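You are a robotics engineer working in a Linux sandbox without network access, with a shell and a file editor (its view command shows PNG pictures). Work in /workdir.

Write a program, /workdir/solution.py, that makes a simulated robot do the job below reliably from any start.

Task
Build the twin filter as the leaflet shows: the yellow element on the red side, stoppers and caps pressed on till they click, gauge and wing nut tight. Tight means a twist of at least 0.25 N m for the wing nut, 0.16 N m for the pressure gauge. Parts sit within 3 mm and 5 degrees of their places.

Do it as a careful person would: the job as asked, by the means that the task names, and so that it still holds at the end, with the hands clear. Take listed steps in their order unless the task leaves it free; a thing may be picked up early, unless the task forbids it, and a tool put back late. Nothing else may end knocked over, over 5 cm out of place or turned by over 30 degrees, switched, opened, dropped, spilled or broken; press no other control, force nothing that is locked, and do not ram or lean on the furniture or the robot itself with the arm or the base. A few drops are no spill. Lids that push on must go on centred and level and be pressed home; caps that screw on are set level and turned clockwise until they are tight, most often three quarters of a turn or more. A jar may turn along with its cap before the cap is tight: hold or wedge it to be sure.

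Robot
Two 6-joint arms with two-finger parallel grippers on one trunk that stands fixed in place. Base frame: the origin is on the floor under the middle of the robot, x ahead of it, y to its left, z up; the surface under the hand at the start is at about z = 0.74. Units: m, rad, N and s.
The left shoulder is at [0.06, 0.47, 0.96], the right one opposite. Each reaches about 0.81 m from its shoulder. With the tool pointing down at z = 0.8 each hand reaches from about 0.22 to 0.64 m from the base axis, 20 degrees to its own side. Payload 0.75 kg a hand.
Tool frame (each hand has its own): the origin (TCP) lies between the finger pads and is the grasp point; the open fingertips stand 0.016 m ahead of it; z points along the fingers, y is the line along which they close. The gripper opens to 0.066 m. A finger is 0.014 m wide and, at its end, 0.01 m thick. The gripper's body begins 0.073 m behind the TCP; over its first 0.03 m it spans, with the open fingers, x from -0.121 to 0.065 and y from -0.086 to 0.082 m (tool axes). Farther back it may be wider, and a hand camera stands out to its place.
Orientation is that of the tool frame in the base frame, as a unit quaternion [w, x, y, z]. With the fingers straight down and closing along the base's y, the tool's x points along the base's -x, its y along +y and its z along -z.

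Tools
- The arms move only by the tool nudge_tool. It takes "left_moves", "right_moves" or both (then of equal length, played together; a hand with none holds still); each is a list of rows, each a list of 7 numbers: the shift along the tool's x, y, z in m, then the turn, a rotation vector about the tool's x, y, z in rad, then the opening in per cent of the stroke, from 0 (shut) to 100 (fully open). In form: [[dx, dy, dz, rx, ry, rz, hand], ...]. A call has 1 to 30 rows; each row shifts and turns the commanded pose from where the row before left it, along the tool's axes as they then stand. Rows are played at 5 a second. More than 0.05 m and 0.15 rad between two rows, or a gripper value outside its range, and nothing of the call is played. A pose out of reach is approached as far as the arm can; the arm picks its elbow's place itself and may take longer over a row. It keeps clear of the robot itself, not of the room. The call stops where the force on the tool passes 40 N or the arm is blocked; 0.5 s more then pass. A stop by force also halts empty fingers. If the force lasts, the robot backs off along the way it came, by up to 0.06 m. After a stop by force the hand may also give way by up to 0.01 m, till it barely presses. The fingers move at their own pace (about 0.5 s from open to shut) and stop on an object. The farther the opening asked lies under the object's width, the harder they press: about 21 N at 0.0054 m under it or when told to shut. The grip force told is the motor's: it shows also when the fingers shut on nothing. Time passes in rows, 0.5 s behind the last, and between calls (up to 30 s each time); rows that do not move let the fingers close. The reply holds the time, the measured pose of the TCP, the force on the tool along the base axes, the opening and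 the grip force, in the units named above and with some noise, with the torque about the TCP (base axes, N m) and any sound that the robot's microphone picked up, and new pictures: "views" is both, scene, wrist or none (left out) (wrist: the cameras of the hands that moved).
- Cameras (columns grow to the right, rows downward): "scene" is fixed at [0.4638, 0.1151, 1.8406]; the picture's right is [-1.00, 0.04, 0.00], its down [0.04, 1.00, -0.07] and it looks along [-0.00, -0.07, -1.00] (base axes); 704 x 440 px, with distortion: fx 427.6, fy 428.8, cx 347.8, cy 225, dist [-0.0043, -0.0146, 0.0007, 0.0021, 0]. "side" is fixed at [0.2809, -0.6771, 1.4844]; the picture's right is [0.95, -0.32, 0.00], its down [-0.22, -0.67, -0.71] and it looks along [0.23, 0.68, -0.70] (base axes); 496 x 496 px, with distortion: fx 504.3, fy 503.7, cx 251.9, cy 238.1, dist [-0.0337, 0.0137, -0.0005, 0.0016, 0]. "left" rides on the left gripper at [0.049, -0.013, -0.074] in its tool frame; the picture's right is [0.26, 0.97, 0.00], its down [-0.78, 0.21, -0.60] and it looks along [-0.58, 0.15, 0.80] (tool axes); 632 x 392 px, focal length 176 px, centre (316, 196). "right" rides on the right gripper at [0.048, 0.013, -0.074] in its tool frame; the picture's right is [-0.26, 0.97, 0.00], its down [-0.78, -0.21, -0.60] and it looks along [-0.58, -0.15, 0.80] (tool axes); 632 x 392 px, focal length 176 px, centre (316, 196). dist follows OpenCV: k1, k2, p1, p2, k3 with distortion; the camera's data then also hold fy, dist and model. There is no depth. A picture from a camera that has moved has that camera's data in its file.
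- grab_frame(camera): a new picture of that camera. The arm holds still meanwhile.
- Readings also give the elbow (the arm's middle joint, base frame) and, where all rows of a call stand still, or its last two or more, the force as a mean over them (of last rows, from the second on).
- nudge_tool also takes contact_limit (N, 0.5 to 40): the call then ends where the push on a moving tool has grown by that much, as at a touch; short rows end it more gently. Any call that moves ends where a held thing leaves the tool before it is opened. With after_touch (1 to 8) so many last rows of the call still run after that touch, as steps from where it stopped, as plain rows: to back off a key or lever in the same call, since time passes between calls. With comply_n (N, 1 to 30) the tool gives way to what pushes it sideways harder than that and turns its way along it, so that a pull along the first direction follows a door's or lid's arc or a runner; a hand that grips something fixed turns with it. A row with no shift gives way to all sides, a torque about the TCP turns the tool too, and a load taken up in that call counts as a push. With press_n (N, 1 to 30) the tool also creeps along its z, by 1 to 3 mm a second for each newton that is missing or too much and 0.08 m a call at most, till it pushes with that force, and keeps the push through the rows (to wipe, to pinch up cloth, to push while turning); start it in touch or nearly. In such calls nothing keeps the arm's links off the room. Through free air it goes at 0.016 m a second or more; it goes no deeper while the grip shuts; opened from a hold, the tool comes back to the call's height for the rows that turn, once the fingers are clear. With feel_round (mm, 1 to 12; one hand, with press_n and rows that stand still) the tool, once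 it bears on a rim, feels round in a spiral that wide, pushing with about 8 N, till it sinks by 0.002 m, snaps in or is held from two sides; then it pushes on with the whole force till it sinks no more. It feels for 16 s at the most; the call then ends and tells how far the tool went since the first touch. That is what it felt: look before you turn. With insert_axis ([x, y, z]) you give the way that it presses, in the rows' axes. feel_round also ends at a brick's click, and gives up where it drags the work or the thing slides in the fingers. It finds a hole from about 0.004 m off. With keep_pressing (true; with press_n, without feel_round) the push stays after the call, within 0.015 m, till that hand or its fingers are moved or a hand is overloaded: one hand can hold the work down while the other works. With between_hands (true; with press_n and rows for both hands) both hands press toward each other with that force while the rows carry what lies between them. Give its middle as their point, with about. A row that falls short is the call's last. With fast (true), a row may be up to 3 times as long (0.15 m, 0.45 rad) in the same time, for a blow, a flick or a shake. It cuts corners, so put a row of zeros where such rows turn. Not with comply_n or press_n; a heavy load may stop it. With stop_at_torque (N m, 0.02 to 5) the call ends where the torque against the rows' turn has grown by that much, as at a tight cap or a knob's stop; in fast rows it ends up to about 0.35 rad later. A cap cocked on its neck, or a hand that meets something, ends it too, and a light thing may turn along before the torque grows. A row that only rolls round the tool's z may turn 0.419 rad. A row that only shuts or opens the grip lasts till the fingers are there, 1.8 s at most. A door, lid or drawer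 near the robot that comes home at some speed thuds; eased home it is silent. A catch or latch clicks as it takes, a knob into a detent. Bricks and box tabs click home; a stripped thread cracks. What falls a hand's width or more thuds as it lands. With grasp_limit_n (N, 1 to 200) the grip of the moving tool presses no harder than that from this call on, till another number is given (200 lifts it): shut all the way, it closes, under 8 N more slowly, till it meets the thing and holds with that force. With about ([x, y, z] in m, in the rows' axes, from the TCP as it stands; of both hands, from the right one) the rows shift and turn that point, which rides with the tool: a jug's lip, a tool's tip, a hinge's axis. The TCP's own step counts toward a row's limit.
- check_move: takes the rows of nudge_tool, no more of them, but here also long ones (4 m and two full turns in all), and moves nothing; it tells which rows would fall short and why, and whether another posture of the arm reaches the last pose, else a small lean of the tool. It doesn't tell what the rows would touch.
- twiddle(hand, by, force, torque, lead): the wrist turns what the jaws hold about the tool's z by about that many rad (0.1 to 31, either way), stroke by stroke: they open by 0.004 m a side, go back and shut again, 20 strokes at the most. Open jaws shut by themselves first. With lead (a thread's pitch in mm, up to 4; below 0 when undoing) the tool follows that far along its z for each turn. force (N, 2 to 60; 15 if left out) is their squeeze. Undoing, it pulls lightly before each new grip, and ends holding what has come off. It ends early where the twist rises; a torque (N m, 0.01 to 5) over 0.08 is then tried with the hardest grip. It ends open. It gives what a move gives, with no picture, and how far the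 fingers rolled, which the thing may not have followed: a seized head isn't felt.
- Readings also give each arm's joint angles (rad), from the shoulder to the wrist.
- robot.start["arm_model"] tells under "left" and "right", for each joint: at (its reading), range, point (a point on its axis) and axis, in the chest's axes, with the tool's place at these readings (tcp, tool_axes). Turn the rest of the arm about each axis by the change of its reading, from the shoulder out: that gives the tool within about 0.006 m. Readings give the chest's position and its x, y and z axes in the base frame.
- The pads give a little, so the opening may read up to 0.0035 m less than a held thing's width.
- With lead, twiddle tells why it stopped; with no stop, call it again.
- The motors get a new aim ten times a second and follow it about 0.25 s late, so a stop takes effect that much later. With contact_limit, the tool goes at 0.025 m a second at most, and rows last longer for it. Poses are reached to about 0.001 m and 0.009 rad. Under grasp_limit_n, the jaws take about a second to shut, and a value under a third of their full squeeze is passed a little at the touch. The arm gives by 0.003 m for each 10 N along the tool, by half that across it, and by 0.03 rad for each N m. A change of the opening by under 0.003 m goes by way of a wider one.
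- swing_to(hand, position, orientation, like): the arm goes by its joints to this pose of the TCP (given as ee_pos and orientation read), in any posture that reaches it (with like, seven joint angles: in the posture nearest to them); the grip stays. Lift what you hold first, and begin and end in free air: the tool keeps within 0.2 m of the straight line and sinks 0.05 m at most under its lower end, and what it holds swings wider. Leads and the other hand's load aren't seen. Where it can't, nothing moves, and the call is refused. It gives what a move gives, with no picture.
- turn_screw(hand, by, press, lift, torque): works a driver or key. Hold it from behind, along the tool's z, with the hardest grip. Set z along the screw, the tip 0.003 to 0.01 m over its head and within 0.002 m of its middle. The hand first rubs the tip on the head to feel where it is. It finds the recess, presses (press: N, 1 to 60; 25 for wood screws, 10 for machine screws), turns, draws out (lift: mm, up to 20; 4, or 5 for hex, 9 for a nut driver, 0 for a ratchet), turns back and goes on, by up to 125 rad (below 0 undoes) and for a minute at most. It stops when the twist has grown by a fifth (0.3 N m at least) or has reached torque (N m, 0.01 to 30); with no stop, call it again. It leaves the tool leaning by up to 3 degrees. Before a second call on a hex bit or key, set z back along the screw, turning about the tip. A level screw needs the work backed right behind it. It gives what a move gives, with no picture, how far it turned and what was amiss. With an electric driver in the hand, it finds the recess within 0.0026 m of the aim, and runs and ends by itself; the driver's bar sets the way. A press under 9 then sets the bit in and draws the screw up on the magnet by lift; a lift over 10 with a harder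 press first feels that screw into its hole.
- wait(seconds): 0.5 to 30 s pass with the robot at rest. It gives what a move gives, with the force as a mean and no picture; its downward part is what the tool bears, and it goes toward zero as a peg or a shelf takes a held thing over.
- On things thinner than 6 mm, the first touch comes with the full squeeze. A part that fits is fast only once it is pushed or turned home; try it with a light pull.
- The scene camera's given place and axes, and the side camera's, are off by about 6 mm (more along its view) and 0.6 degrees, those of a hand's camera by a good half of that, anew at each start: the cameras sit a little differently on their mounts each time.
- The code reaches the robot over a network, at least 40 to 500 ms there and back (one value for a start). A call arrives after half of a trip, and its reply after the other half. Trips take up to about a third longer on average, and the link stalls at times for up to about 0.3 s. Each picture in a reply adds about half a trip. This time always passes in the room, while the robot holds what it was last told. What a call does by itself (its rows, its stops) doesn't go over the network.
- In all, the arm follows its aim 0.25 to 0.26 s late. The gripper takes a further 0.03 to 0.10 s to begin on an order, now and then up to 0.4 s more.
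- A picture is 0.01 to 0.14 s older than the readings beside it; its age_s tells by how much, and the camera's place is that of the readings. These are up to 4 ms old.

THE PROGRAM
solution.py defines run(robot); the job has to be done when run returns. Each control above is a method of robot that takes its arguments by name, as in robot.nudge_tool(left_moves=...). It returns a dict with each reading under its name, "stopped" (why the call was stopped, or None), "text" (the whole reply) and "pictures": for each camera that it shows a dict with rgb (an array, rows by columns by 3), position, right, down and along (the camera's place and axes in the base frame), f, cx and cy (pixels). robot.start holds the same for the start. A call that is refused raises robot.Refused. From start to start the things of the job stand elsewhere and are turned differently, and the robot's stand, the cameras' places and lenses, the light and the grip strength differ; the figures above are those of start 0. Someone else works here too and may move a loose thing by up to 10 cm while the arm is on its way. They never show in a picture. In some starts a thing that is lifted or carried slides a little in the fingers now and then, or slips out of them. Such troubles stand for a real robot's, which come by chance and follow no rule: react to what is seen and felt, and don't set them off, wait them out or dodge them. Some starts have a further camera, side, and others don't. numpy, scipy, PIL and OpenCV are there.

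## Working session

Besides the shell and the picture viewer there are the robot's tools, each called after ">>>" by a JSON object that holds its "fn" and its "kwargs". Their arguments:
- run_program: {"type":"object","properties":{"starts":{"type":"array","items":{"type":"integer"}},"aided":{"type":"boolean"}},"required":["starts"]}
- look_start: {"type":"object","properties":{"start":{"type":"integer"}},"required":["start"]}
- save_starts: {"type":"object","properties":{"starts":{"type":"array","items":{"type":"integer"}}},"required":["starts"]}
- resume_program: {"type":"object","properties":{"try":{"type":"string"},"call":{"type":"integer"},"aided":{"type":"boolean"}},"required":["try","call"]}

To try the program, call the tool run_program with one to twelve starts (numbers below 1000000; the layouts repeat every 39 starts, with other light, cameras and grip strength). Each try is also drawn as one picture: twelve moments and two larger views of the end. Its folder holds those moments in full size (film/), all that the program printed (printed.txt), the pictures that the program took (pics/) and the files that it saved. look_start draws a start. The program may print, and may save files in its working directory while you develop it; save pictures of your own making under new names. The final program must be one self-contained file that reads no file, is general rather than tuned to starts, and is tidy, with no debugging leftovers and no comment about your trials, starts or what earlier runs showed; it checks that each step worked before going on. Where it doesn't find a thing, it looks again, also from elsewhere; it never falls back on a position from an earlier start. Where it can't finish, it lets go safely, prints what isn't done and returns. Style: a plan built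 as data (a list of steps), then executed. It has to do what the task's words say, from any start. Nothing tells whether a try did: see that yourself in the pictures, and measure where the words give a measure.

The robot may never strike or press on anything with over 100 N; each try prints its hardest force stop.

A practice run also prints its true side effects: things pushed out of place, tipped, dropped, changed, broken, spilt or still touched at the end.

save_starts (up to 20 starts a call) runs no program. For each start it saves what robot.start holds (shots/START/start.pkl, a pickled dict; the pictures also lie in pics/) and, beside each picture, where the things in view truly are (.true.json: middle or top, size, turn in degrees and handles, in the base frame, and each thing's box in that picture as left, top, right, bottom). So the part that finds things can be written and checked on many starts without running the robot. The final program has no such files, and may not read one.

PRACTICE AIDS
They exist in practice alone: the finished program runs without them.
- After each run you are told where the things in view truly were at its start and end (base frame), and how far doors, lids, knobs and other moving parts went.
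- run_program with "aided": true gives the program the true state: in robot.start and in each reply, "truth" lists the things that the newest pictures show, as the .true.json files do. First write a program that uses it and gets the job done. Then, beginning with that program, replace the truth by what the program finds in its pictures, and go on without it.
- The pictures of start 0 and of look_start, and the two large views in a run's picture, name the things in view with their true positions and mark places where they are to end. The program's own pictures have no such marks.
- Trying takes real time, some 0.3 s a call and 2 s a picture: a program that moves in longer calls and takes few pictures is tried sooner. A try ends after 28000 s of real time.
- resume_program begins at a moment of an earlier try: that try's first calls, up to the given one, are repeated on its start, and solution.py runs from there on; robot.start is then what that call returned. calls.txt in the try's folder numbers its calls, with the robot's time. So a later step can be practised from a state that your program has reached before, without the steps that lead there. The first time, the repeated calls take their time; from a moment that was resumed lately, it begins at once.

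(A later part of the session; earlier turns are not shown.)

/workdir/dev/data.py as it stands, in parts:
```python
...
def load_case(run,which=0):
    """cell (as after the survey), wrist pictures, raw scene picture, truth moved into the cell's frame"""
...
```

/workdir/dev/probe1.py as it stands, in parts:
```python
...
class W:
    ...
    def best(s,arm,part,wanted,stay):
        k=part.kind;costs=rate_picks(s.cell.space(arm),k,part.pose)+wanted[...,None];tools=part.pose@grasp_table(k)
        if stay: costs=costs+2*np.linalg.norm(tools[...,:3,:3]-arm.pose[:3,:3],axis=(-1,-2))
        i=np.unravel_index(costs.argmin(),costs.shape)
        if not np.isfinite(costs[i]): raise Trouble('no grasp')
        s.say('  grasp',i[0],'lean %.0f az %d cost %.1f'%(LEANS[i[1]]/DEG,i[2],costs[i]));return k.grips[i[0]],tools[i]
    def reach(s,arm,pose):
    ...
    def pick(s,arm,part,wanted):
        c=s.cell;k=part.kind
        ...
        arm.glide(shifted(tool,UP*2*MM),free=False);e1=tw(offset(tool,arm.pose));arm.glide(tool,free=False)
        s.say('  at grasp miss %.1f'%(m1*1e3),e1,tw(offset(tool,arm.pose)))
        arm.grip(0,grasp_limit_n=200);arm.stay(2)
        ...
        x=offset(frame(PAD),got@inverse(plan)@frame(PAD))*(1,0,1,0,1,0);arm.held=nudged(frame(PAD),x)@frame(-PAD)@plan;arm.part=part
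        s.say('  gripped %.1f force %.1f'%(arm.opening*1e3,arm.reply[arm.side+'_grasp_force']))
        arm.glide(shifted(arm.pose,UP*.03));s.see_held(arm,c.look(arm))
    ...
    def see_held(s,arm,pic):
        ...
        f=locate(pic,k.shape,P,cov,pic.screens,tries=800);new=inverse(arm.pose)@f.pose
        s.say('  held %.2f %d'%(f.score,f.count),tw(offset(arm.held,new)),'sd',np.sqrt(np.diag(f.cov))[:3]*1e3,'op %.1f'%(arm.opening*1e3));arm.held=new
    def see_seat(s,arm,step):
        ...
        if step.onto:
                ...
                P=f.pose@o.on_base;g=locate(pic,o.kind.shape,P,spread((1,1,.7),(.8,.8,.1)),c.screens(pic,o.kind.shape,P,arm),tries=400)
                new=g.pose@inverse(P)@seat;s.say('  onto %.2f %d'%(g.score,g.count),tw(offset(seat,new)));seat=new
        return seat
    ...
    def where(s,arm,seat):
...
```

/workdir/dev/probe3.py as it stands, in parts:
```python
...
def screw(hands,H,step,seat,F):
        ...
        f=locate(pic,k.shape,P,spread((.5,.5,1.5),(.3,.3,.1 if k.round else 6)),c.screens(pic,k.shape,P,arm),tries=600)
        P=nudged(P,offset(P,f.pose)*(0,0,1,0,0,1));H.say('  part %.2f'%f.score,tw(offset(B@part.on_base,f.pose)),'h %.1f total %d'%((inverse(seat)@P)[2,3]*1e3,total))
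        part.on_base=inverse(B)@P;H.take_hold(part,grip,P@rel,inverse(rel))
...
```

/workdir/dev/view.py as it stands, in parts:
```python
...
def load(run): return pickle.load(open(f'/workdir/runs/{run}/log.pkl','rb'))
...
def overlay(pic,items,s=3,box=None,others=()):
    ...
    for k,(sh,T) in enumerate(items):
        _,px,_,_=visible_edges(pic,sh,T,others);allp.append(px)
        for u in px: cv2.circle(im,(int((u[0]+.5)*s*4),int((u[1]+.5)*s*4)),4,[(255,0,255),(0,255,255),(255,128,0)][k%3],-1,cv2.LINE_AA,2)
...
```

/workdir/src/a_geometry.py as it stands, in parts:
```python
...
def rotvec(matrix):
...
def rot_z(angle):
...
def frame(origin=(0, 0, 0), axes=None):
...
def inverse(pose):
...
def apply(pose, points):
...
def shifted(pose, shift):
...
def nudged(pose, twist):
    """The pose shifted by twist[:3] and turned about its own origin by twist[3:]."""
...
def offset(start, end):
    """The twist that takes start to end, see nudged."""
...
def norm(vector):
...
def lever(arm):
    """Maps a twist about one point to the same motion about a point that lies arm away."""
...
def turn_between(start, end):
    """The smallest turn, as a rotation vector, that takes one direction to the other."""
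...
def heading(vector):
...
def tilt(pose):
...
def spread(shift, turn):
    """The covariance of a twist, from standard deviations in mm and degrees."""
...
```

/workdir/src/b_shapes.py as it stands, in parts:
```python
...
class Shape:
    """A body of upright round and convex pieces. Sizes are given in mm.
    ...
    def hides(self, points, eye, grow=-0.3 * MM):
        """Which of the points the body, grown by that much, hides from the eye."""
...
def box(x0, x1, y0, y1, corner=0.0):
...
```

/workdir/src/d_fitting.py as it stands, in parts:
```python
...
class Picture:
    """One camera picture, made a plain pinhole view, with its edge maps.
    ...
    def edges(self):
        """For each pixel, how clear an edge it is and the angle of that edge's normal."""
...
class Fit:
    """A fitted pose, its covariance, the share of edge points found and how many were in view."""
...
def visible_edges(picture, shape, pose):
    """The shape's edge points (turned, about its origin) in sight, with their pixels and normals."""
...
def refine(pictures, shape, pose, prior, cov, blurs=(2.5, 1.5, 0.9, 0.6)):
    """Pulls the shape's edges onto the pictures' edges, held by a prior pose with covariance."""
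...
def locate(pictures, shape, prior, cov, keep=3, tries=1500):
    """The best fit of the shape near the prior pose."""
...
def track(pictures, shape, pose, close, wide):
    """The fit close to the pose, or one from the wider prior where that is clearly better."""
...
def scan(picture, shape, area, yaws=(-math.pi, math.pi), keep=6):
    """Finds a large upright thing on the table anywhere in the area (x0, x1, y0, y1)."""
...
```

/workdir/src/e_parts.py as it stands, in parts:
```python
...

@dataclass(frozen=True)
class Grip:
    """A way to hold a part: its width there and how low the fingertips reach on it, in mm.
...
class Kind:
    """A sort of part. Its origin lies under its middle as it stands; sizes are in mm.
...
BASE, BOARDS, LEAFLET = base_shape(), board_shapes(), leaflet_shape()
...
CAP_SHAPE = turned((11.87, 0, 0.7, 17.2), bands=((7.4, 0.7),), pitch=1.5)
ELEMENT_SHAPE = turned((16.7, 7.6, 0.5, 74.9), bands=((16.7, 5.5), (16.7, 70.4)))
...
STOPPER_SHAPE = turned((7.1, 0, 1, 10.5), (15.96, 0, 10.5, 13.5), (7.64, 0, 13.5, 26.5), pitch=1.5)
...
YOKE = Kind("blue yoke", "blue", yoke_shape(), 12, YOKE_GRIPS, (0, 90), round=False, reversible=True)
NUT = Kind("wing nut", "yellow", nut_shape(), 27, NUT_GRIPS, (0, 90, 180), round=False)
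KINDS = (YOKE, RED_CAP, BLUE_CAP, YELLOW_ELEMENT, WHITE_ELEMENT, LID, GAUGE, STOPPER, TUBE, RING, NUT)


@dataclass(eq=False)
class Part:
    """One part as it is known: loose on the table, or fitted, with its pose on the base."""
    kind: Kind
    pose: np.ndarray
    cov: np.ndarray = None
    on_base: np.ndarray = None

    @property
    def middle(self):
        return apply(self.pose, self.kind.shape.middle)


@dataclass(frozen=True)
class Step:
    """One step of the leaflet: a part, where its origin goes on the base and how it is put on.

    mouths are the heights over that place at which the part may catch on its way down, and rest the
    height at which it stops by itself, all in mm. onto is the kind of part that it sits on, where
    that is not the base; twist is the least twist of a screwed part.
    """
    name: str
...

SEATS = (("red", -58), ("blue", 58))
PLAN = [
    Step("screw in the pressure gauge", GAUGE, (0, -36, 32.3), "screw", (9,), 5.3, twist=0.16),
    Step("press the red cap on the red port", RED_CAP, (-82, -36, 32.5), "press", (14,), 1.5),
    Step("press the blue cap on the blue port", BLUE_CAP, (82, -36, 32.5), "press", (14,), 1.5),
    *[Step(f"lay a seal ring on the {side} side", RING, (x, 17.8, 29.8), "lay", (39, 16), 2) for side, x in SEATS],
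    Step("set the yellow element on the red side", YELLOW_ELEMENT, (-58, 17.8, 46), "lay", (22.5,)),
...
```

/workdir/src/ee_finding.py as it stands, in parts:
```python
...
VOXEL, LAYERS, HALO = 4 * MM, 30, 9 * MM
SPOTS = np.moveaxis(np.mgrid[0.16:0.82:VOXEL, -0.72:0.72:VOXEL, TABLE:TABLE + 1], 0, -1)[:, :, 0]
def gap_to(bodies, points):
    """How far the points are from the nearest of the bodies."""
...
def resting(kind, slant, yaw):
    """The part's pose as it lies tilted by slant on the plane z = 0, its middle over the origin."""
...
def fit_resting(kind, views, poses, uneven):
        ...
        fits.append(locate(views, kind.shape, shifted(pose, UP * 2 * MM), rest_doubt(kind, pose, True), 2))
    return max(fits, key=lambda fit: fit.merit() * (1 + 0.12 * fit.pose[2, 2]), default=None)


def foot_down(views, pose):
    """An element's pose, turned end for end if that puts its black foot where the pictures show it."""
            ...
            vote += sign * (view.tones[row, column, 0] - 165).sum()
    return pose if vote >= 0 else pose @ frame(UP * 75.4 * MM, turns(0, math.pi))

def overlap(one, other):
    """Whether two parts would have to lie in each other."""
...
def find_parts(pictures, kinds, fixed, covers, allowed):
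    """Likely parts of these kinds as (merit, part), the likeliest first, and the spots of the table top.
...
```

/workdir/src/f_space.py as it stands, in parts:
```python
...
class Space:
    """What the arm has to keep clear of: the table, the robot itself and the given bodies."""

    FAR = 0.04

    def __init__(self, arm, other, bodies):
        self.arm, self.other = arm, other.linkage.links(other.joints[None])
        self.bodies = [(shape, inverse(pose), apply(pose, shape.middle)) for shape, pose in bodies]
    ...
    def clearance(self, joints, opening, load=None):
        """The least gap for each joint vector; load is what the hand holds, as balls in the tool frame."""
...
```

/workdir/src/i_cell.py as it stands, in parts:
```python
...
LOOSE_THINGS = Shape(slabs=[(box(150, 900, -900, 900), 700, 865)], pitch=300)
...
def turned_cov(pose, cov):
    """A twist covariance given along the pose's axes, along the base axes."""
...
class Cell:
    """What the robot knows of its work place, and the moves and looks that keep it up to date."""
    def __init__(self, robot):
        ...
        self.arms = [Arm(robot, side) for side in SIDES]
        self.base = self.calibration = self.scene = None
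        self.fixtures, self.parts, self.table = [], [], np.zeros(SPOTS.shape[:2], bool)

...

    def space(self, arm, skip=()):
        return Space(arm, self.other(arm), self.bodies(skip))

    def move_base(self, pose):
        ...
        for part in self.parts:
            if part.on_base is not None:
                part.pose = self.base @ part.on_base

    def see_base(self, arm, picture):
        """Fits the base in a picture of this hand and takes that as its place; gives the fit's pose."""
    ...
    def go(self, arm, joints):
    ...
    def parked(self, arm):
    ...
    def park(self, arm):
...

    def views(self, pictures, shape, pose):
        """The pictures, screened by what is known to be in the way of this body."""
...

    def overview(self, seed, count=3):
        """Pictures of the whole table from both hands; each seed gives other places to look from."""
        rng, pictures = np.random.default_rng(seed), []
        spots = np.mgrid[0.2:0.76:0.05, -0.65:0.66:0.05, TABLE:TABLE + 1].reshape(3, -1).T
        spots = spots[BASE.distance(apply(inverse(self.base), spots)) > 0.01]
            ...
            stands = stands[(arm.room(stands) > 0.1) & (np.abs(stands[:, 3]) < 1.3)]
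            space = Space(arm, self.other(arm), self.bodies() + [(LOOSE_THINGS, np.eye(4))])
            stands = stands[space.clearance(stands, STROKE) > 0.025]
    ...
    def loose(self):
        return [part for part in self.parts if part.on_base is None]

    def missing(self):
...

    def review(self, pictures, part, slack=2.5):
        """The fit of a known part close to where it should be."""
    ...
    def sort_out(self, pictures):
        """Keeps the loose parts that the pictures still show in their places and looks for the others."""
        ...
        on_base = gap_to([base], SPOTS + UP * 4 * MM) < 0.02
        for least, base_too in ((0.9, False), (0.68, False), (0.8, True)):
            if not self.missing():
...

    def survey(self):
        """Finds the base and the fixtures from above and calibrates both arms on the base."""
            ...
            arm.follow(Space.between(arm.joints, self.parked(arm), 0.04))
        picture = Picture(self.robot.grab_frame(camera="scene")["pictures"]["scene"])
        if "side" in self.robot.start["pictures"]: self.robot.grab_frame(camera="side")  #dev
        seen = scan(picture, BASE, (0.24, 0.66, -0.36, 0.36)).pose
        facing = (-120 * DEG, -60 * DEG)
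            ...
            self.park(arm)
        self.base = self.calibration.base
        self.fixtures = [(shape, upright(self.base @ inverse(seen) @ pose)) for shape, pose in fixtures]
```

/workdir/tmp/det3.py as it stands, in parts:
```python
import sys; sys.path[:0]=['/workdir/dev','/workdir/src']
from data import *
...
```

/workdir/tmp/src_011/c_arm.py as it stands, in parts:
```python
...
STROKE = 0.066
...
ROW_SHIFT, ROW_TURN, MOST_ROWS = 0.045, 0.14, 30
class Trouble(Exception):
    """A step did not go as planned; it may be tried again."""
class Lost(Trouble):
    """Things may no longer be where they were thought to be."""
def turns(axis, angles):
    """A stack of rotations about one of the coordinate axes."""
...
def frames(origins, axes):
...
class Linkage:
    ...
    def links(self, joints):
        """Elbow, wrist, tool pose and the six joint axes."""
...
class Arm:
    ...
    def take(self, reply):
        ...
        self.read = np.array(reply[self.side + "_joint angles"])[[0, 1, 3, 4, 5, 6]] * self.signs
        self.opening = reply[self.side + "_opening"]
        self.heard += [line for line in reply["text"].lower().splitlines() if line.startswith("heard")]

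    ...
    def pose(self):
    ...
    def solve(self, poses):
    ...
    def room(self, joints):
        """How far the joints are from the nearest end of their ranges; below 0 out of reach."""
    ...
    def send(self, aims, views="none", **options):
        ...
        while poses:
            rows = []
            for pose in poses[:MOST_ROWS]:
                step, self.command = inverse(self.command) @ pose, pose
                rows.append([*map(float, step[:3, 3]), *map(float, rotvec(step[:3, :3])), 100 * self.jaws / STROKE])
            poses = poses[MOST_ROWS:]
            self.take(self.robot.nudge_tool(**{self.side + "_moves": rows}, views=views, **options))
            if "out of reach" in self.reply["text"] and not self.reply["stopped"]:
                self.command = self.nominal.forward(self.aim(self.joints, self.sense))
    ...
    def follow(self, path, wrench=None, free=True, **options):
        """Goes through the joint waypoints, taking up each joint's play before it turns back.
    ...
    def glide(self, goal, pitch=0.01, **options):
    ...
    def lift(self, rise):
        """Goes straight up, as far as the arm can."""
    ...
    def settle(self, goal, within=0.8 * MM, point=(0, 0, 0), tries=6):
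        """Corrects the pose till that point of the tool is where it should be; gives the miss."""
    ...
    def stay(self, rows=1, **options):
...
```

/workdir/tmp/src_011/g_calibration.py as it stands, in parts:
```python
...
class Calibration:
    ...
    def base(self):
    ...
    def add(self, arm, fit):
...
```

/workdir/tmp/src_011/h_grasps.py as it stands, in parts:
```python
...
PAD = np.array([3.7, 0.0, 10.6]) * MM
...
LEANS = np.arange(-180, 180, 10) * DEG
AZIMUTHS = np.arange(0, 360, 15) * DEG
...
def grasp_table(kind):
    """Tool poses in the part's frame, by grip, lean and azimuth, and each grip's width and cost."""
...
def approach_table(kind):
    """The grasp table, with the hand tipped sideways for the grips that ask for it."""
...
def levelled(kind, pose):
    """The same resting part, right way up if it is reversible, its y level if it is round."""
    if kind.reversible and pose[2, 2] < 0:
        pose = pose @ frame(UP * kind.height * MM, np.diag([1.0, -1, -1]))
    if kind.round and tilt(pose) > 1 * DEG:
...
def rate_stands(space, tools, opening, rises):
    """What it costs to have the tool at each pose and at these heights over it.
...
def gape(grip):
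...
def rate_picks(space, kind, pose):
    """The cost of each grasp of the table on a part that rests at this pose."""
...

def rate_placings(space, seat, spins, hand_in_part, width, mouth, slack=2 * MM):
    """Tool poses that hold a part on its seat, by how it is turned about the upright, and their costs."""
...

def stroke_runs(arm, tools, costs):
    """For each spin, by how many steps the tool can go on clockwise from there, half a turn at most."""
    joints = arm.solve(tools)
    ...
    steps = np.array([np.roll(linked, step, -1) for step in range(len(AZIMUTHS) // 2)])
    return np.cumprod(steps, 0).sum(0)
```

View /workdir/tmp/c.png

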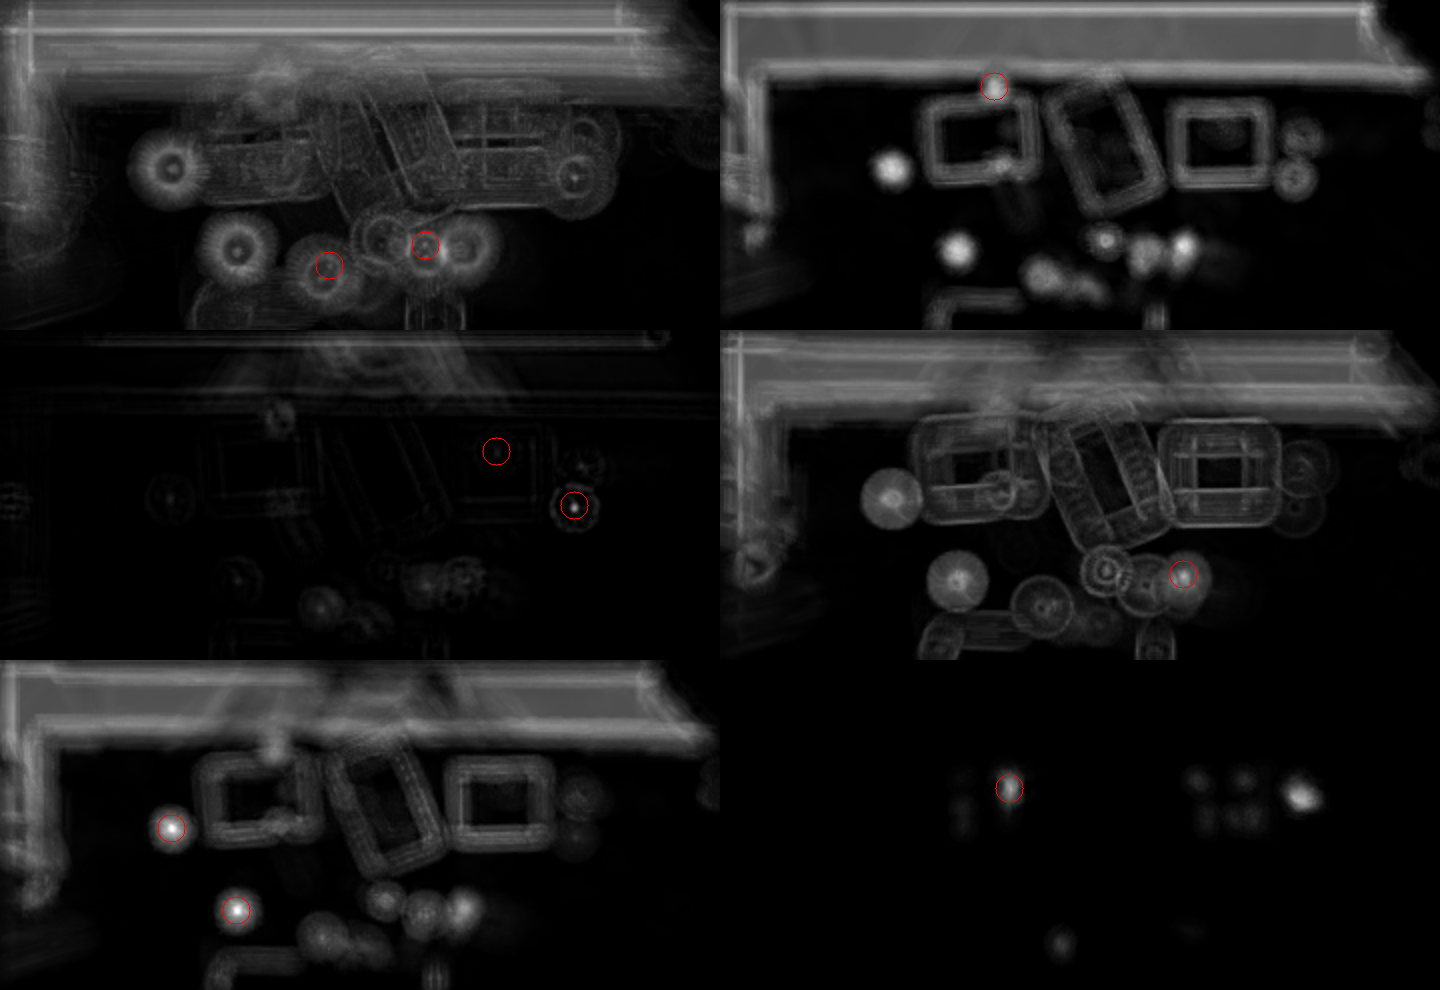

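```bash
cd /workdir; python - <<'E'
p='dev/view.py';s=open(p).read()
s=s.replace("_,px,_,_=visible_edges(pic,sh,T,others)","_,px,_=visible_edges(pic,sh,T)");open(p,'w').write(s)
p='src/i_cell.py';s=open(p).read()
s=s.replace("((0.9, False), (0.68, False), (0.8, True))","((0.9, False), (0.7, False), (0.8, True), (0.58, False))");open(p,'w').write(s)
E
cat > tmp/rev.py <<'E'
import sys; sys.path[:0]=['/workdir/dev','/workdir/src']
from data import *
import collections
S=collections.defaultdict(list);rng=np.random.default_rng(0)
for run in sys.argv[1:]:
    cell,pics,scene,truth=load_case(run);cell.robot.found=lambda *a:0;cell.parts=[]
    f=locate([scene],BASE,cell.base,spread(12,1),tries=3000);scene.pose=cell.base@inverse(f.pose)@scene.pose
    cell.sort_out(pics+[scene])
    for p in cell.parts:
        if tilt(levelled(p.kind,p.pose))>1: print(run,p.kind.name,tilt(p.pose)/DEG)
        for pic in pics+[scene]:
            w='scene' if pic is scene else 'wrist'
            if w=='wrist' and norm(pic.pose[:3,3]-p.middle)>.33: continue
            for moved in (0,1):
                keep=p.pose
                if moved: p.pose=shifted(p.pose,rot_z(rng.uniform(0,7))[:,0]*.08)
                f=cell.review([pic],p);full=(~p.kind.shape.hides(*(lambda e:(p.kind.shape.edges(e)[0],e))(apply(inverse(p.pose),pic.pose[:3,3])))).sum();p.pose=keep
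                if f.count>.6*full: S[p.kind.name,w,moved].append(f.score)
pickle.dump(dict(S),open('tmp/rev_%s.pkl'%sys.argv[1],'wb'))
E
(python tmp/rev.py 011_start{0,1,2,3} & python tmp/rev.py 011_start{4,5,6,7}; wait); python - <<'E'
import pickle,numpy as np
A,B=[pickle.load(open(f'/workdir/tmp/rev_011_start{k}.pkl','rb')) for k in (0,4)]
for n in sorted({k[0] for k in A}):
    print('%22s'%n,*['%s%d %s'%(w,m,np.percentile(A.get((n,w,m),[])+B.get((n,w,m),[]),(50,90,100) if m else (0,10,50)).round(2)) for w in('scene','wrist') for m in(0,1)])
E
```

```text
011_start1 green stopper 175.88059967273506
         blue port cap scene0 [0.79 0.8  0.83] scene1 [0.06 0.32 0.49] wrist0 [0.8 0.8 0.8] wrist1 [0.05 0.08 0.09]
             blue yoke scene0 [0.72 0.73 0.77] scene1 [0.07 0.22 0.24] wrist0 [0.71 0.72 0.74] wrist1 [0.1  0.25 0.32]
         green stopper scene0 [0.49 0.53 0.58] scene1 [0.1  0.25 0.3 ] wrist0 [0.5  0.54 0.66] wrist1 [0.16 0.32 0.38]
         polished tube scene0 [0.4  0.43 0.5 ] scene1 [0.12 0.23 0.37] wrist0 [0.48 0.49 0.56] wrist1 [0.06 0.21 0.21]
        pressure gauge scene0 [0.59 0.6  0.63] scene1 [0.15 0.3  0.44] wrist0 [0.57 0.58 0.6 ] wrist1 [0.03 0.2  0.23]
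          red port cap scene0 [0.84 0.85 0.85] scene1 [0.11 0.34 0.41] wrist0 [0.83 0.83 0.83] wrist1 [0.02 0.02 0.02]
             seal ring scene0 [0.78 0.78 0.82] scene1 [0.02 0.14 0.3 ] wrist0 [0.76 0.77 0.82] wrist1 [0.04 0.04 0.04]
              tube lid scene0 [0.65 0.67 0.7 ] scene1 [0.02 0.13 0.18] wrist0 [0.69 0.71 0.75] wrist1 [0.02 0.07 0.12]
  white filter element scene0 [0.69 0.7  0.73] scene1 [0.07 0.24 0.34] wrist0 [0.7  0.7  0.73] wrist1 [0.1  0.29 0.35]
              wing nut scene0 [0.58 0.61 0.64] scene1 [0.17 0.28 0.29] wrist0 [0.61 0.63 0.67] wrist1 [0.12 0.29 0.31]
 yellow filter element scene0 [0.79 0.79 0.8 ] scene1 [0.1  0.31 0.46] wrist0 [0.77 0.78 0.8 ] wrist1 [0.06 0.21 0.22]
```

```bash
cd /workdir; python - <<'E'
def rep(a,b):
    global s
    assert s.count(a)==1,(a,s.count(a))
    s=s.replace(a,b)
p='src/ee_finding.py';s=open(p).read()
rep("(1 + 0.12 * fit.pose[2, 2])","(1 + 0.25 * fit.pose[2, 2])")
rep("pose @ frame(UP * 75.4 * MM, turns(0, math.pi))","upended(ELEMENT_SHAPE, pose)")
rep('''def foot_down(''','''def upended(shape, pose):
    """The pose of a body turned end for end in the same place."""
    return pose @ frame(2 * shape.middle * UP, turns(0, math.pi))


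def foot_down(''')
open(p,'w').write(s)

p='src/e_parts.py';s=open(p).read()
a=s.index('@dataclass(eq=False)\nclass Part');b=s.index('@dataclass(frozen=True)\nclass Step')
part=s[a:b];s=s[:a]+s[b:]
rep('''SEATS = (''','''@dataclass(eq=False)
class Part:
    """One part as it is known. Once it is on the base it has its step and its pose on the base."""
    kind: Kind
    pose: np.ndarray
    cov: np.ndarray
    step: Step = None
    on_base: np.ndarray = None
    done: bool = False
    doubted: bool = False

    @property
    def middle(self):
        return apply(self.pose, self.kind.shape.middle)

    @property
    def top(self):
        return apply(self.pose, self.kind.shape.points)[:, 2].max()


SEATS = (''')
rep('GAUGE, (0, -36, 32.3), "screw", (9,), 5.3, twist=0.16)','GAUGE, (0, -36, 34.3), "screw", (7,), 3.3, twist=0.16)')
rep('KINDS = (','''EDGEWISE_YOKE = Kind("blue yoke", "blue", Shape(slabs=[(box(-75, 75, -5.6, 5.6), 0.4, 25.6)], pitch=2.0), 26,
                     tuple(Grip(53, 17, along, cost=abs(along) / 40) for along in (0, -25, 25)), (0,), round=False)
KINDS = (''')
open(p,'w').write(s)

p='src/c_arm.py';s=open(p).read()
rep('''            rows = []
            for pose in poses[:MOST_ROWS]:
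                step, self.command = inverse(self.command) @ pose, pose
                rows.append([*map(float, step[:3, 3]), *map(float, rotvec(step[:3, :3])), 100 * self.jaws / STROKE])
            poses = poses[MOST_ROWS:]
            self.take(self.robot.nudge_tool(**{self.side + "_moves": rows}, views=views, **options))
''','''            chain, poses = [self.command] + poses[:MOST_ROWS], poses[MOST_ROWS:]
            steps = [inverse(start) @ end for start, end in zip(chain, chain[1:])]
            rows = [np.r_[step[:3, 3], rotvec(step[:3, :3]), 100 * self.jaws / STROKE].tolist() for step in steps]
            try:
                self.take(self.robot.nudge_tool(**{self.side + "_moves": rows}, views=views, **options))
            except self.robot.Refused as refusal:
                raise Trouble(f"the {self.side} arm refused a move: {refusal}") from refusal
            self.command = chain[-1]
''')
rep('''        self.opening = reply[self.side + "_opening"]
''','''        self.opening, self.twist = reply[self.side + "_opening"], reply[self.side + "_ft_torque"][2]
''')
open(p,'w').write(s)

p='src/f_space.py';s=open(p).read()
rep('''    """What the arm has to keep clear of: the table, the robot itself and the given bodies."""''','''    """What the arm has to keep clear of: the table, the robot itself and the given bodies.

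    other holds the links of the other arm.
    """''')
rep("self.arm, self.other = arm, other.linkage.links(other.joints[None])","self.arm, self.other = arm, other")
open(p,'w').write(s)

p='src/h_grasps.py';s=open(p).read()
rep("pose = pose @ frame(UP * kind.height * MM, np.diag([1.0, -1, -1]))","pose = upended(kind.shape, pose)")
a=s.index('def rate_placings');b=s.index('def stroke_runs')
s=s[:a]+'''def rate_placings(space, kind, seat, hand_in_part, width, mouth, slack=2 * MM):
    """Tool poses that hold a part on its seat, by how it is turned about its own axis, and their costs."""
    spins = AZIMUTHS if kind.round or (kind is NUT and tilt(seat) < 0.3) else np.array([0, math.pi])
    tools = seat @ frames(np.zeros(3), turns(2, spins)) @ hand_in_part[..., None, :, :]
    top = mouth + 12 * MM
    raised = frames(tools[..., :3, 3] + UP * slack, tools[..., :3, :3])
    rises = np.linspace(5 * MM, top, math.ceil(top / 0.03) + 1)
    return tools, rate_stands(space, raised, min(STROKE, width + 8 * MM), rises)


def rate_fittings(space, step, base, hand_in_part, width, slack=2 * MM):
    """The placings of a step, their costs and how far the tool can turn from them, which counts for screwing."""
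    tools, costs = rate_placings(space, step.kind, base @ step.seat, hand_in_part, width, step.mouths[0] * MM, slack)
    runs = stroke_runs(space.arm, tools, costs) if step.way == "screw" else np.full(costs.shape, math.pi)
    return tools, costs + 1.2 * (math.pi - runs), runs


'''+s[b:]
rep('"""For each spin, by how many steps the tool can go on clockwise from there, half a turn at most."""','"""For each spin, how far the tool can go on clockwise from there, half a turn at most."""')
rep("return np.cumprod(steps, 0).sum(0)","return np.cumprod(steps, 0).sum(0) * AZIMUTHS[1]")
open(p,'w').write(s)

p='src/i_cell.py';s=open(p).read()
rep('''    def space(self, arm, skip=()):
        return Space(arm, self.other(arm), self.bodies(skip))
''','''    def space(self, arm, skip=(), extra=(), alone=False):
        """The arm's free space without some parts or with extra bodies; alone, with the other arm parked."""
        other = self.other(arm)
        joints = self.parked(other) if alone else other.joints
        return Space(arm, other.linkage.links(joints[None]), self.bodies(skip) + list(extra))
''')
rep("space = Space(arm, self.other(arm), self.bodies() + [(LOOSE_THINGS, np.eye(4))])","space = self.space(arm, extra=[(LOOSE_THINGS, np.eye(4))])")
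rep('''    def overview(self, seed, count=3):
        """Pictures of the whole table from both hands; each seed gives other places to look from."""
        rng, pictures = np.random.default_rng(seed), []
''','''    def overview(self, count=3):
        """Pictures of the whole table from both hands, each time from other places."""
        rng, pictures = self.rng, []
''')
rep("        self.base = self.calibration = self.scene = None\n","        self.rng = np.random.default_rng(0)\n        self.base = self.calibration = self.scene = None\n")
rep('''    def views(self''','''    def look_down(self):
        """A picture from the scene camera, placed by the survey once that is done."""
        picture = Picture(self.robot.grab_frame(camera="scene")["pictures"]["scene"])
        picture.pose = picture.pose if self.scene is None else self.scene
        return picture

    def views(self''')
a=s.index('    def review(self');b=s.index('    def survey(self')
s=s[:a]+'''    def gone(self, pictures, part):
        """Whether the pictures show the part's place well, and the part is not there."""
        shape = part.kind.shape
        fit = refine(self.views(pictures, shape, part.pose), shape, part.pose, part.pose, spread(2.5, (1, 1, 1.5)))
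        self.robot.gone(part, fit)  #dev
        return fit.score < 0.33 and fit.count > 0.3 * len(shape.points)

    def check(self, picture, parts):
        """Raises Lost where the picture shows that one of these parts has left its place."""
        for part in parts:
            if not part.doubted and self.gone([picture], part):
                part.doubted = True
                raise Lost(f"the {part.kind.name} seems to have moved")

    def search(self, pictures, least, on_base=False):
        """Adds the missing parts that the pictures show with at least that merit, beside or on the base."""
        if not self.missing():
            return
        base, low = (BASE, self.base), SPOTS + UP * 4 * MM
        covers = [body for body in self.bodies() if body[0] not in BOARDS + (BASE,) * on_base]
        allowed = gap_to([base], low) < 0.02 if on_base else gap_to([base, self.fixtures[0]], low) > 5 * MM
        found, table = find_parts(pictures, self.missing(), [base] + self.fixtures[1:], covers, allowed)
        self.table |= table
        for merit, part in found:
            take = merit > least and part.kind in self.missing() and not any(overlap(part, known) for known in self.parts)
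            self.robot.found(merit, part, take, least)  #dev
            if take:
                self.parts.append(part)

    def sort_out(self, pictures):
        """Keeps the parts that the pictures still show in their places and looks for the others."""
        gone = [part for part in self.parts if self.gone(pictures, part)]
        self.parts = [part for part in self.parts if part not in gone]
        self.search(pictures, 0.9)
        self.search(pictures, 0.7)
        for part in gone:
            if part.step and part.kind in self.missing():
                self.parts.append(part)
        self.search(pictures, 0.8, on_base=True)
        self.search(pictures, 0.58)

    def take_stock(self):
        """Finds the base and all parts anew; both arms start and end parked."""
        picture = self.look_down()
        fit = locate(self.views([picture], BASE, self.base), BASE, self.base, spread((5, 5, 1), (0.1, 0.1, 3)))
        self.robot.say('  scene base %.2f' % fit.score, tw(offset(self.base, fit.pose)))  #dev
        if fit.score < 0.42:
            x, y = self.base[:2, 3]
            fit = max(fit, scan(picture, BASE, (x - 0.13, x + 0.13, y - 0.13, y + 0.13)), key=Fit.merit)
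        self.move_base(fit.pose)
        self.robot.tag('overview')  #dev
        pictures = self.overview()
        self.robot.tag('scene2')  #dev
        self.sort_out(pictures + [self.look_down()])
        self.robot.stock()  #dev

'''+s[b:]
rep('''        picture = Picture(self.robot.grab_frame(camera="scene")["pictures"]["scene"])
        if "side" in self.robot.start["pictures"]: self.robot.grab_frame(camera="side")  #dev
''','''        picture = self.look_down()
''')
rep('''        self.base = self.calibration.base
''','''        self.base = self.calibration.base
        self.scene = self.base @ inverse(seen) @ picture.pose
''')
rep("return [part for part in self.parts if part.on_base is None]","return [part for part in self.parts if part.step is None]")
rep("if part.on_base is not None:\n                part.pose","if part.step:\n                part.pose")
open(p,'w').write(s)
E
cat > src/j_handling.py <<'E'
from i_cell import *  #dev


# ---------------------------------------------------------------- handling one part

SNUG, SLIPPED = spread((1.2, 0.6, 1.2), (0.7, 0.8, 0.7)), spread((4, 0.6, 4), (1.2, 10, 1.2))
IDLE_TWIST = 0.28


def push(tool, held, force):
    """The wrench at the TCP that presses a held part down."""
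    return np.r_[-UP * force, np.cross(tool[:3, :3] @ held[:3, 3], -UP * force)]


class Hand:
    """Picks parts up with one arm, puts them down and fits them, watching with the hand's camera."""

    def __init__(self, cell, arm):
        self.cell, self.arm = cell, arm
        self.say = cell.robot.say  #dev

    def reach(self, pose):
        self.cell.go(self.arm, self.arm.solve(pose))

    # ---- picking up

    def choose_grasp(self, part, wanted, stay):
        """The cheapest grasp, given what each grip and lean will cost later; with stay, one near the hand."""
        part.pose = levelled(part.kind, part.pose)
        tools = part.pose @ approach_table(part.kind)
        costs = rate_picks(self.cell.space(self.arm), part.kind, part.pose) + wanted[..., None]
        costs += 2 * stay * np.linalg.norm(tools[..., :3, :3] - self.arm.pose[:3, :3], axis=(-1, -2))
        if not np.isfinite(costs.min()):
            raise Trouble(f"the {part.kind.name} offers no grasp")
        best = np.unravel_index(costs.argmin(), costs.shape)
        self.say('  grasp', best[0], 'lean %.0f az %d cost %.1f' % (LEANS[best[1]] / DEG, best[2], costs[best]))  #dev
        return part.kind.grips[best[0]], tools[best], inverse(grasp_table(part.kind)[best])

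    def sight(self, part):
        """Fits a loose part in a new picture and checks those near it; gives how far that moved it."""
        cell, shape, before = self.cell, part.kind.shape, part.middle
        picture = cell.look(self.arm)
        views, close = cell.views([picture], shape, part.pose), part.cov + spread((1.2, 1.2, 0.3), (0.2, 0.2, 0.1))
        wide = close + spread((4, 4, 2), (5, 5, 0.1 if part.kind.round and math.sin(tilt(part.pose)) < 0.3 else 5))
        fit, jumped = track(views, shape, part.pose, close, wide)
        self.say('  sight %.2f %d sur %.0f' % (fit.score, fit.count, fit.surprise), jumped, tw(offset(part.pose, fit.pose)))  #dev
        if fit.score < 0.35 or fit.surprise > 35:
            cell.parts.remove(part)
            raise Lost(f"the {part.kind.name} is not where it was")
        part.pose, part.cov = fit.pose, fit.cov + spread(0.4, 0.15)
        if shape in (CAP_SHAPE, STOPPER_SHAPE):
            other = locate(views, shape, upended(shape, fit.pose), spread(1, 2), 2, 500)
            self.say('  upended %.2f %d merits %.1f %.1f' % (other.score, other.count, fit.merit(), other.merit()))  #dev
            if other.merit() > 1.15 * fit.merit() + 0.3:
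                part.pose = other.pose
                raise Trouble(f"the {part.kind.name} lies the other way up")
        cell.check(picture, [near for near in cell.loose() if near is not part and norm(near.middle - before) < 0.2])
        return norm(part.middle - before)

    def approach(self, part, wanted):
        """Brings the open hand just over the part, till two looks agree on where that is."""
        arm = self.arm
        for look in range(5):
            grip, tool, held = self.choose_grasp(part, wanted, stay=look > 0)
            arm.jaws = gape(grip)
            over = part.top - apply(tool, PAD)[2] + 6 * MM
            stands = [shifted(tool, UP * (over + rise * MM)) for rise in ((7,) if look else (40, 28, 16))]
            joints = arm.solve(np.array(stands))
            usable = (arm.room(joints) > 0) & (self.cell.space(arm).clearance(joints, arm.jaws) > 3 * MM)
            self.reach(stands[usable.argmax() if usable.any() else -1])
            if self.sight(part) < 3 * MM and look:
                grip, tool, held = self.choose_grasp(part, wanted, stay=True)
                arm.jaws = gape(grip)
                self.reach(shifted(tool, UP * (over + 3 * MM)))
                arm.settle(shifted(tool, UP * (over + 3 * MM)), 1.5 * MM, PAD, 3)
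                return grip, tool, held, over
        raise Lost(f"the {part.kind.name} does not keep still")

    def sink_to(self, tool):
        """Goes down to a pose close by, making up for the joints' friction."""
        for sink in (-2, 0, 1.5, 3):
            self.arm.glide(shifted(tool, -UP * sink * MM), free=False)
            short = self.arm.pose[2, 3] - tool[2, 3]
            if sink >= 0 and short < 0.8 * MM:
                break
        self.say('  at grasp', sink, tw(offset(tool, self.arm.pose)))  #dev
        if short > 4 * MM:
            raise Lost(f"the {self.arm.side} fingers met something")

    def take_hold(self, part, grip, tool, held):
        """Goes to the grasp from close by and shuts the jaws on the part."""
        arm = self.arm
        self.sink_to(tool)
        miss = inverse(arm.pose) @ tool
        arm.grip(0, grasp_limit_n=200)
        arm.stay(2)
        self.say('  gripped %.1f force %.1f' % (arm.opening * 1e3, arm.reply[arm.side + '_grasp_force']))  #dev
        if not -5 < arm.opening / MM - grip.width < 2:
            arm.grip(gape(grip))
            raise Lost(f"the jaws did not close on the {part.kind.name}")
        in_plane = offset(frame(PAD), miss @ frame(PAD)) * (1, 0, 1, 0, 1, 0)
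        arm.part, arm.held = part, nudged(frame(PAD), in_plane) @ frame(-PAD) @ held
        arm.grasp = arm.held

    def pick(self, part, wanted):
        grip, tool, held, over = self.approach(part, wanted)
        self.take_hold(part, grip, tool, held)
        self.arm.lift(over + 15 * MM)
        self.see_held(self.cell.look(self.arm))

    def see_held(self, picture):
        """Fits the held part in the picture, as it may have slid in the fingers."""
        arm, about_pad = self.arm, lever(self.arm.grasp[:3, 3] - PAD)
        close, wide = (turned_cov(arm.pose, about_pad @ cov @ about_pad.T) for cov in (SNUG, SLIPPED))
        fit, slid = track([picture], arm.part.kind.shape, arm.pose @ arm.grasp, close, wide)
        self.say('  held %.2f %d' % (fit.score, fit.count), slid and 'SLID', tw(offset(arm.grasp, inverse(arm.pose) @ fit.pose)), 'op %.1f' % (arm.opening * 1e3))  #dev
        if fit.score < 0.33 or not self.holds():
            raise Lost(f"the {arm.part.kind.name} does not sit in the fingers as it should")
        arm.held = inverse(arm.pose) @ fit.pose
        if slid:
            arm.grasp = arm.held

    def holds(self):
        return self.arm.part is not None and self.arm.opening > 3 * MM

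    def topple(self, part):
        """Pushes a yoke that stands on its edge over, to the side where there is more room."""
        cell, arm = self.cell, self.arm
        grip, tool, _, _ = self.approach(part, np.zeros((len(part.kind.grips), len(LEANS))))
        cell.parts.remove(part)
        ends = [shifted(tool, way * 0.042 * tool[:3, 1]) for way in (-1, 1)]
        lying = [apply(shifted(part.pose, way * 0.02 * tool[:3, 1]), YOKE.shape.points + UP * 3 * MM) for way in (-1, 1)]
        rooms = (cell.space(arm).clearance(arm.solve(np.array(ends)), STROKE).clip(None, 5 * MM)
                 + [gap_to(cell.bodies(), points).clip(None, 5 * MM).mean() / 2 for points in lying])
        self.sink_to(tool)
        arm.glide(ends[rooms.argmax()], pitch=5 * MM, free=False)
        arm.lift(0.05)

    # ---- setting down

    def goal(self, seat, height):
        """The tool pose that holds the part at that height over the seat."""
        now = self.arm.pose @ self.arm.held
        axes = rot(turn_between(now[:3, 2], seat[:3, 2])) @ now[:3, :3]
        if self.arm.part.kind is YOKE:
            axes = max((seat[:3, :3], seat[:3, :3] @ rot_z(math.pi)), key=lambda way: way[:, 0] @ now[:3, 0])
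        return frame(seat[:3, 3] + UP * height, axes) @ inverse(self.arm.held)

    def height(self, seat):
        return (self.arm.pose @ self.arm.held)[2, 3] - seat[2, 3]

    def lower(self, seat, start, end):
        """Lowers the part in small steps till it is held up; gives the height it got to."""
        for aim in np.r_[np.arange(start, end + MM, -3 * MM), end]:
            self.arm.glide(self.goal(seat, aim), free=False)
            self.log(seat, 'to %.0f' % (aim * 1e3))  #dev
            if self.height(seat) > aim + 5.5 * MM:
                break
        return self.height(seat)

    def let_go(self):
        """Eases off and opens the jaws; the part stays where it was held."""
        arm = self.arm
        arm.follow([arm.joints], free=False)
        arm.part.pose, arm.part.cov = arm.pose @ arm.held, spread(2, 1)
        arm.part = None
        arm.grip(arm.opening + 11 * MM)

    def withdraw(self, part):
        self.arm.lift(part.top - apply(self.arm.pose, PAD)[2] + 0.02)

    def placings(self, place):
        """The tool poses that would set the held part down at this place, and their costs."""
        arm = self.arm
        return rate_placings(self.cell.space(arm), arm.part.kind, place, inverse(arm.held), arm.opening, 0.01)

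    def put_down(self, place, watch=True):
        """Sets the held part on the table at this place."""
        part, (tools, costs) = self.arm.part, self.placings(place)
        if not np.isfinite(costs.min()):
            raise Trouble(f"the {part.kind.name} cannot be set down there as it is held")
        self.reach(shifted(tools[costs.argmin()], UP * 0.02))
        if watch:
            self.see_held(self.cell.look(self.arm))
        self.arm.glide(self.goal(place, 10 * MM))
        self.lower(place, 5 * MM, -4 * MM)
        self.let_go()
        part.pose, part.cov = shifted(place, (part.pose - place)[:3, 3] * (1, 1, 0)), spread((3, 3, 0.5), (0.5, 0.5, 2))
        self.withdraw(part)

    # ---- fitting on the base

    def see_seat(self, step):
        """Looks at the held part and at what it goes on; gives the seat's pose."""
        cell, picture = self.cell, self.cell.look(self.arm)
        self.see_held(picture)
        base = cell.see_base(self.arm, picture)
        seat = base @ step.seat
        for below in cell.parts:
            if below.kind is step.onto and below.step and below.step.place[0] == step.place[0]:
                pose, shape = base @ below.on_base, below.kind.shape
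                fit = locate(cell.views([picture], shape, pose), shape, pose, spread((1, 1, 0.7), (0.8, 0.8, 0.1)), tries=400)
                self.say('  onto %.2f %d' % (fit.score, fit.count), tw(offset(seat, fit.pose @ inverse(pose) @ seat)))  #dev
                if fit.score > 0.35:
                    seat = fit.pose @ inverse(pose) @ seat
        return seat

    def bring(self, step):
        """Carries the held part to just over its seat; gives how far the tool can turn there."""
        arm, space = self.arm, self.cell.space(self.arm)
        for slack in (2 * MM, 5 * MM):
            tools, costs, runs = rate_fittings(space, step, self.cell.base, inverse(arm.held), arm.opening, slack)
            if np.isfinite(costs.min()):
                self.reach(shifted(tools[costs.argmin()], UP * (step.mouths[0] + 12) * MM))
                return runs[costs.argmin()]
        raise Trouble(f"the {step.kind.name} cannot be fitted as it is held")

    def line_up(self, step, height, aside):
        """Centres the part at that height over its seat, shifted aside; gives that shifted seat."""
        for look in range(7):
            seat = shifted(self.see_seat(step), aside)
            miss = offset(self.arm.pose @ self.arm.held, self.goal(seat, height) @ self.arm.held)
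            self.log(seat, 'hover')  #dev
            sideways = norm(miss[:2]) + 0.5 * step.kind.shape.reach * abs(miss[5])
            if (look and sideways < (0.5 + 0.1 * look) * MM and abs(miss[2]) < 3 * MM) or look == 6:
                return seat
            self.arm.glide(self.goal(seat, height + 2 * MM * (sideways > 2 * MM)))

    def insert(self, step):
        """Brings the part down to where it rests by itself; where it catches, lifts it and tries again."""
        for index, mouth in enumerate(step.mouths):
            last = index == len(step.mouths) - 1
            floor = step.rest if last else max(step.mouths[index + 1] + 6, mouth - 20)
            for attempt in range(7):
                aside = rot_z(2.4 * attempt)[:, 0] * 0.45 * MM * math.sqrt(max(0, attempt - 1))
                seat = self.line_up(step, (mouth + 4) * MM, aside)
                height = self.lower(seat, mouth * MM, (floor - 4 * last) * MM) / MM
                if height < min(floor + 4, (floor + mouth) / 2):
                    break
                self.say('  STUCK')  #dev
                self.arm.glide(self.goal(seat, (mouth + 5) * MM), free=False)
            else:
                raise Trouble(f"the {step.kind.name} does not go on")
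        return seat

    def clicked(self):
        """Whether the last sound of a catch was that of its taking hold."""
        sounds = [sound for sound in self.arm.heard if any(word in sound for word in ("snap", "click", "pop"))]
        return bool(sounds) and "pop" not in sounds[-1]

    def press(self, seat):
        """Presses harder and harder till the part clicks."""
        arm, tool = self.arm, self.goal(seat, self.height(seat))
        for force in range(6, 25, 3):
            arm.follow([arm.solve(tool)], wrench=push(tool, arm.held, force))
            self.log(seat, 'F %d' % force)  #dev
            if self.clicked():
                return
        raise Trouble(f"the {arm.part.kind.name} does not click")

    def leave_on(self, step, seat, height=0.0):
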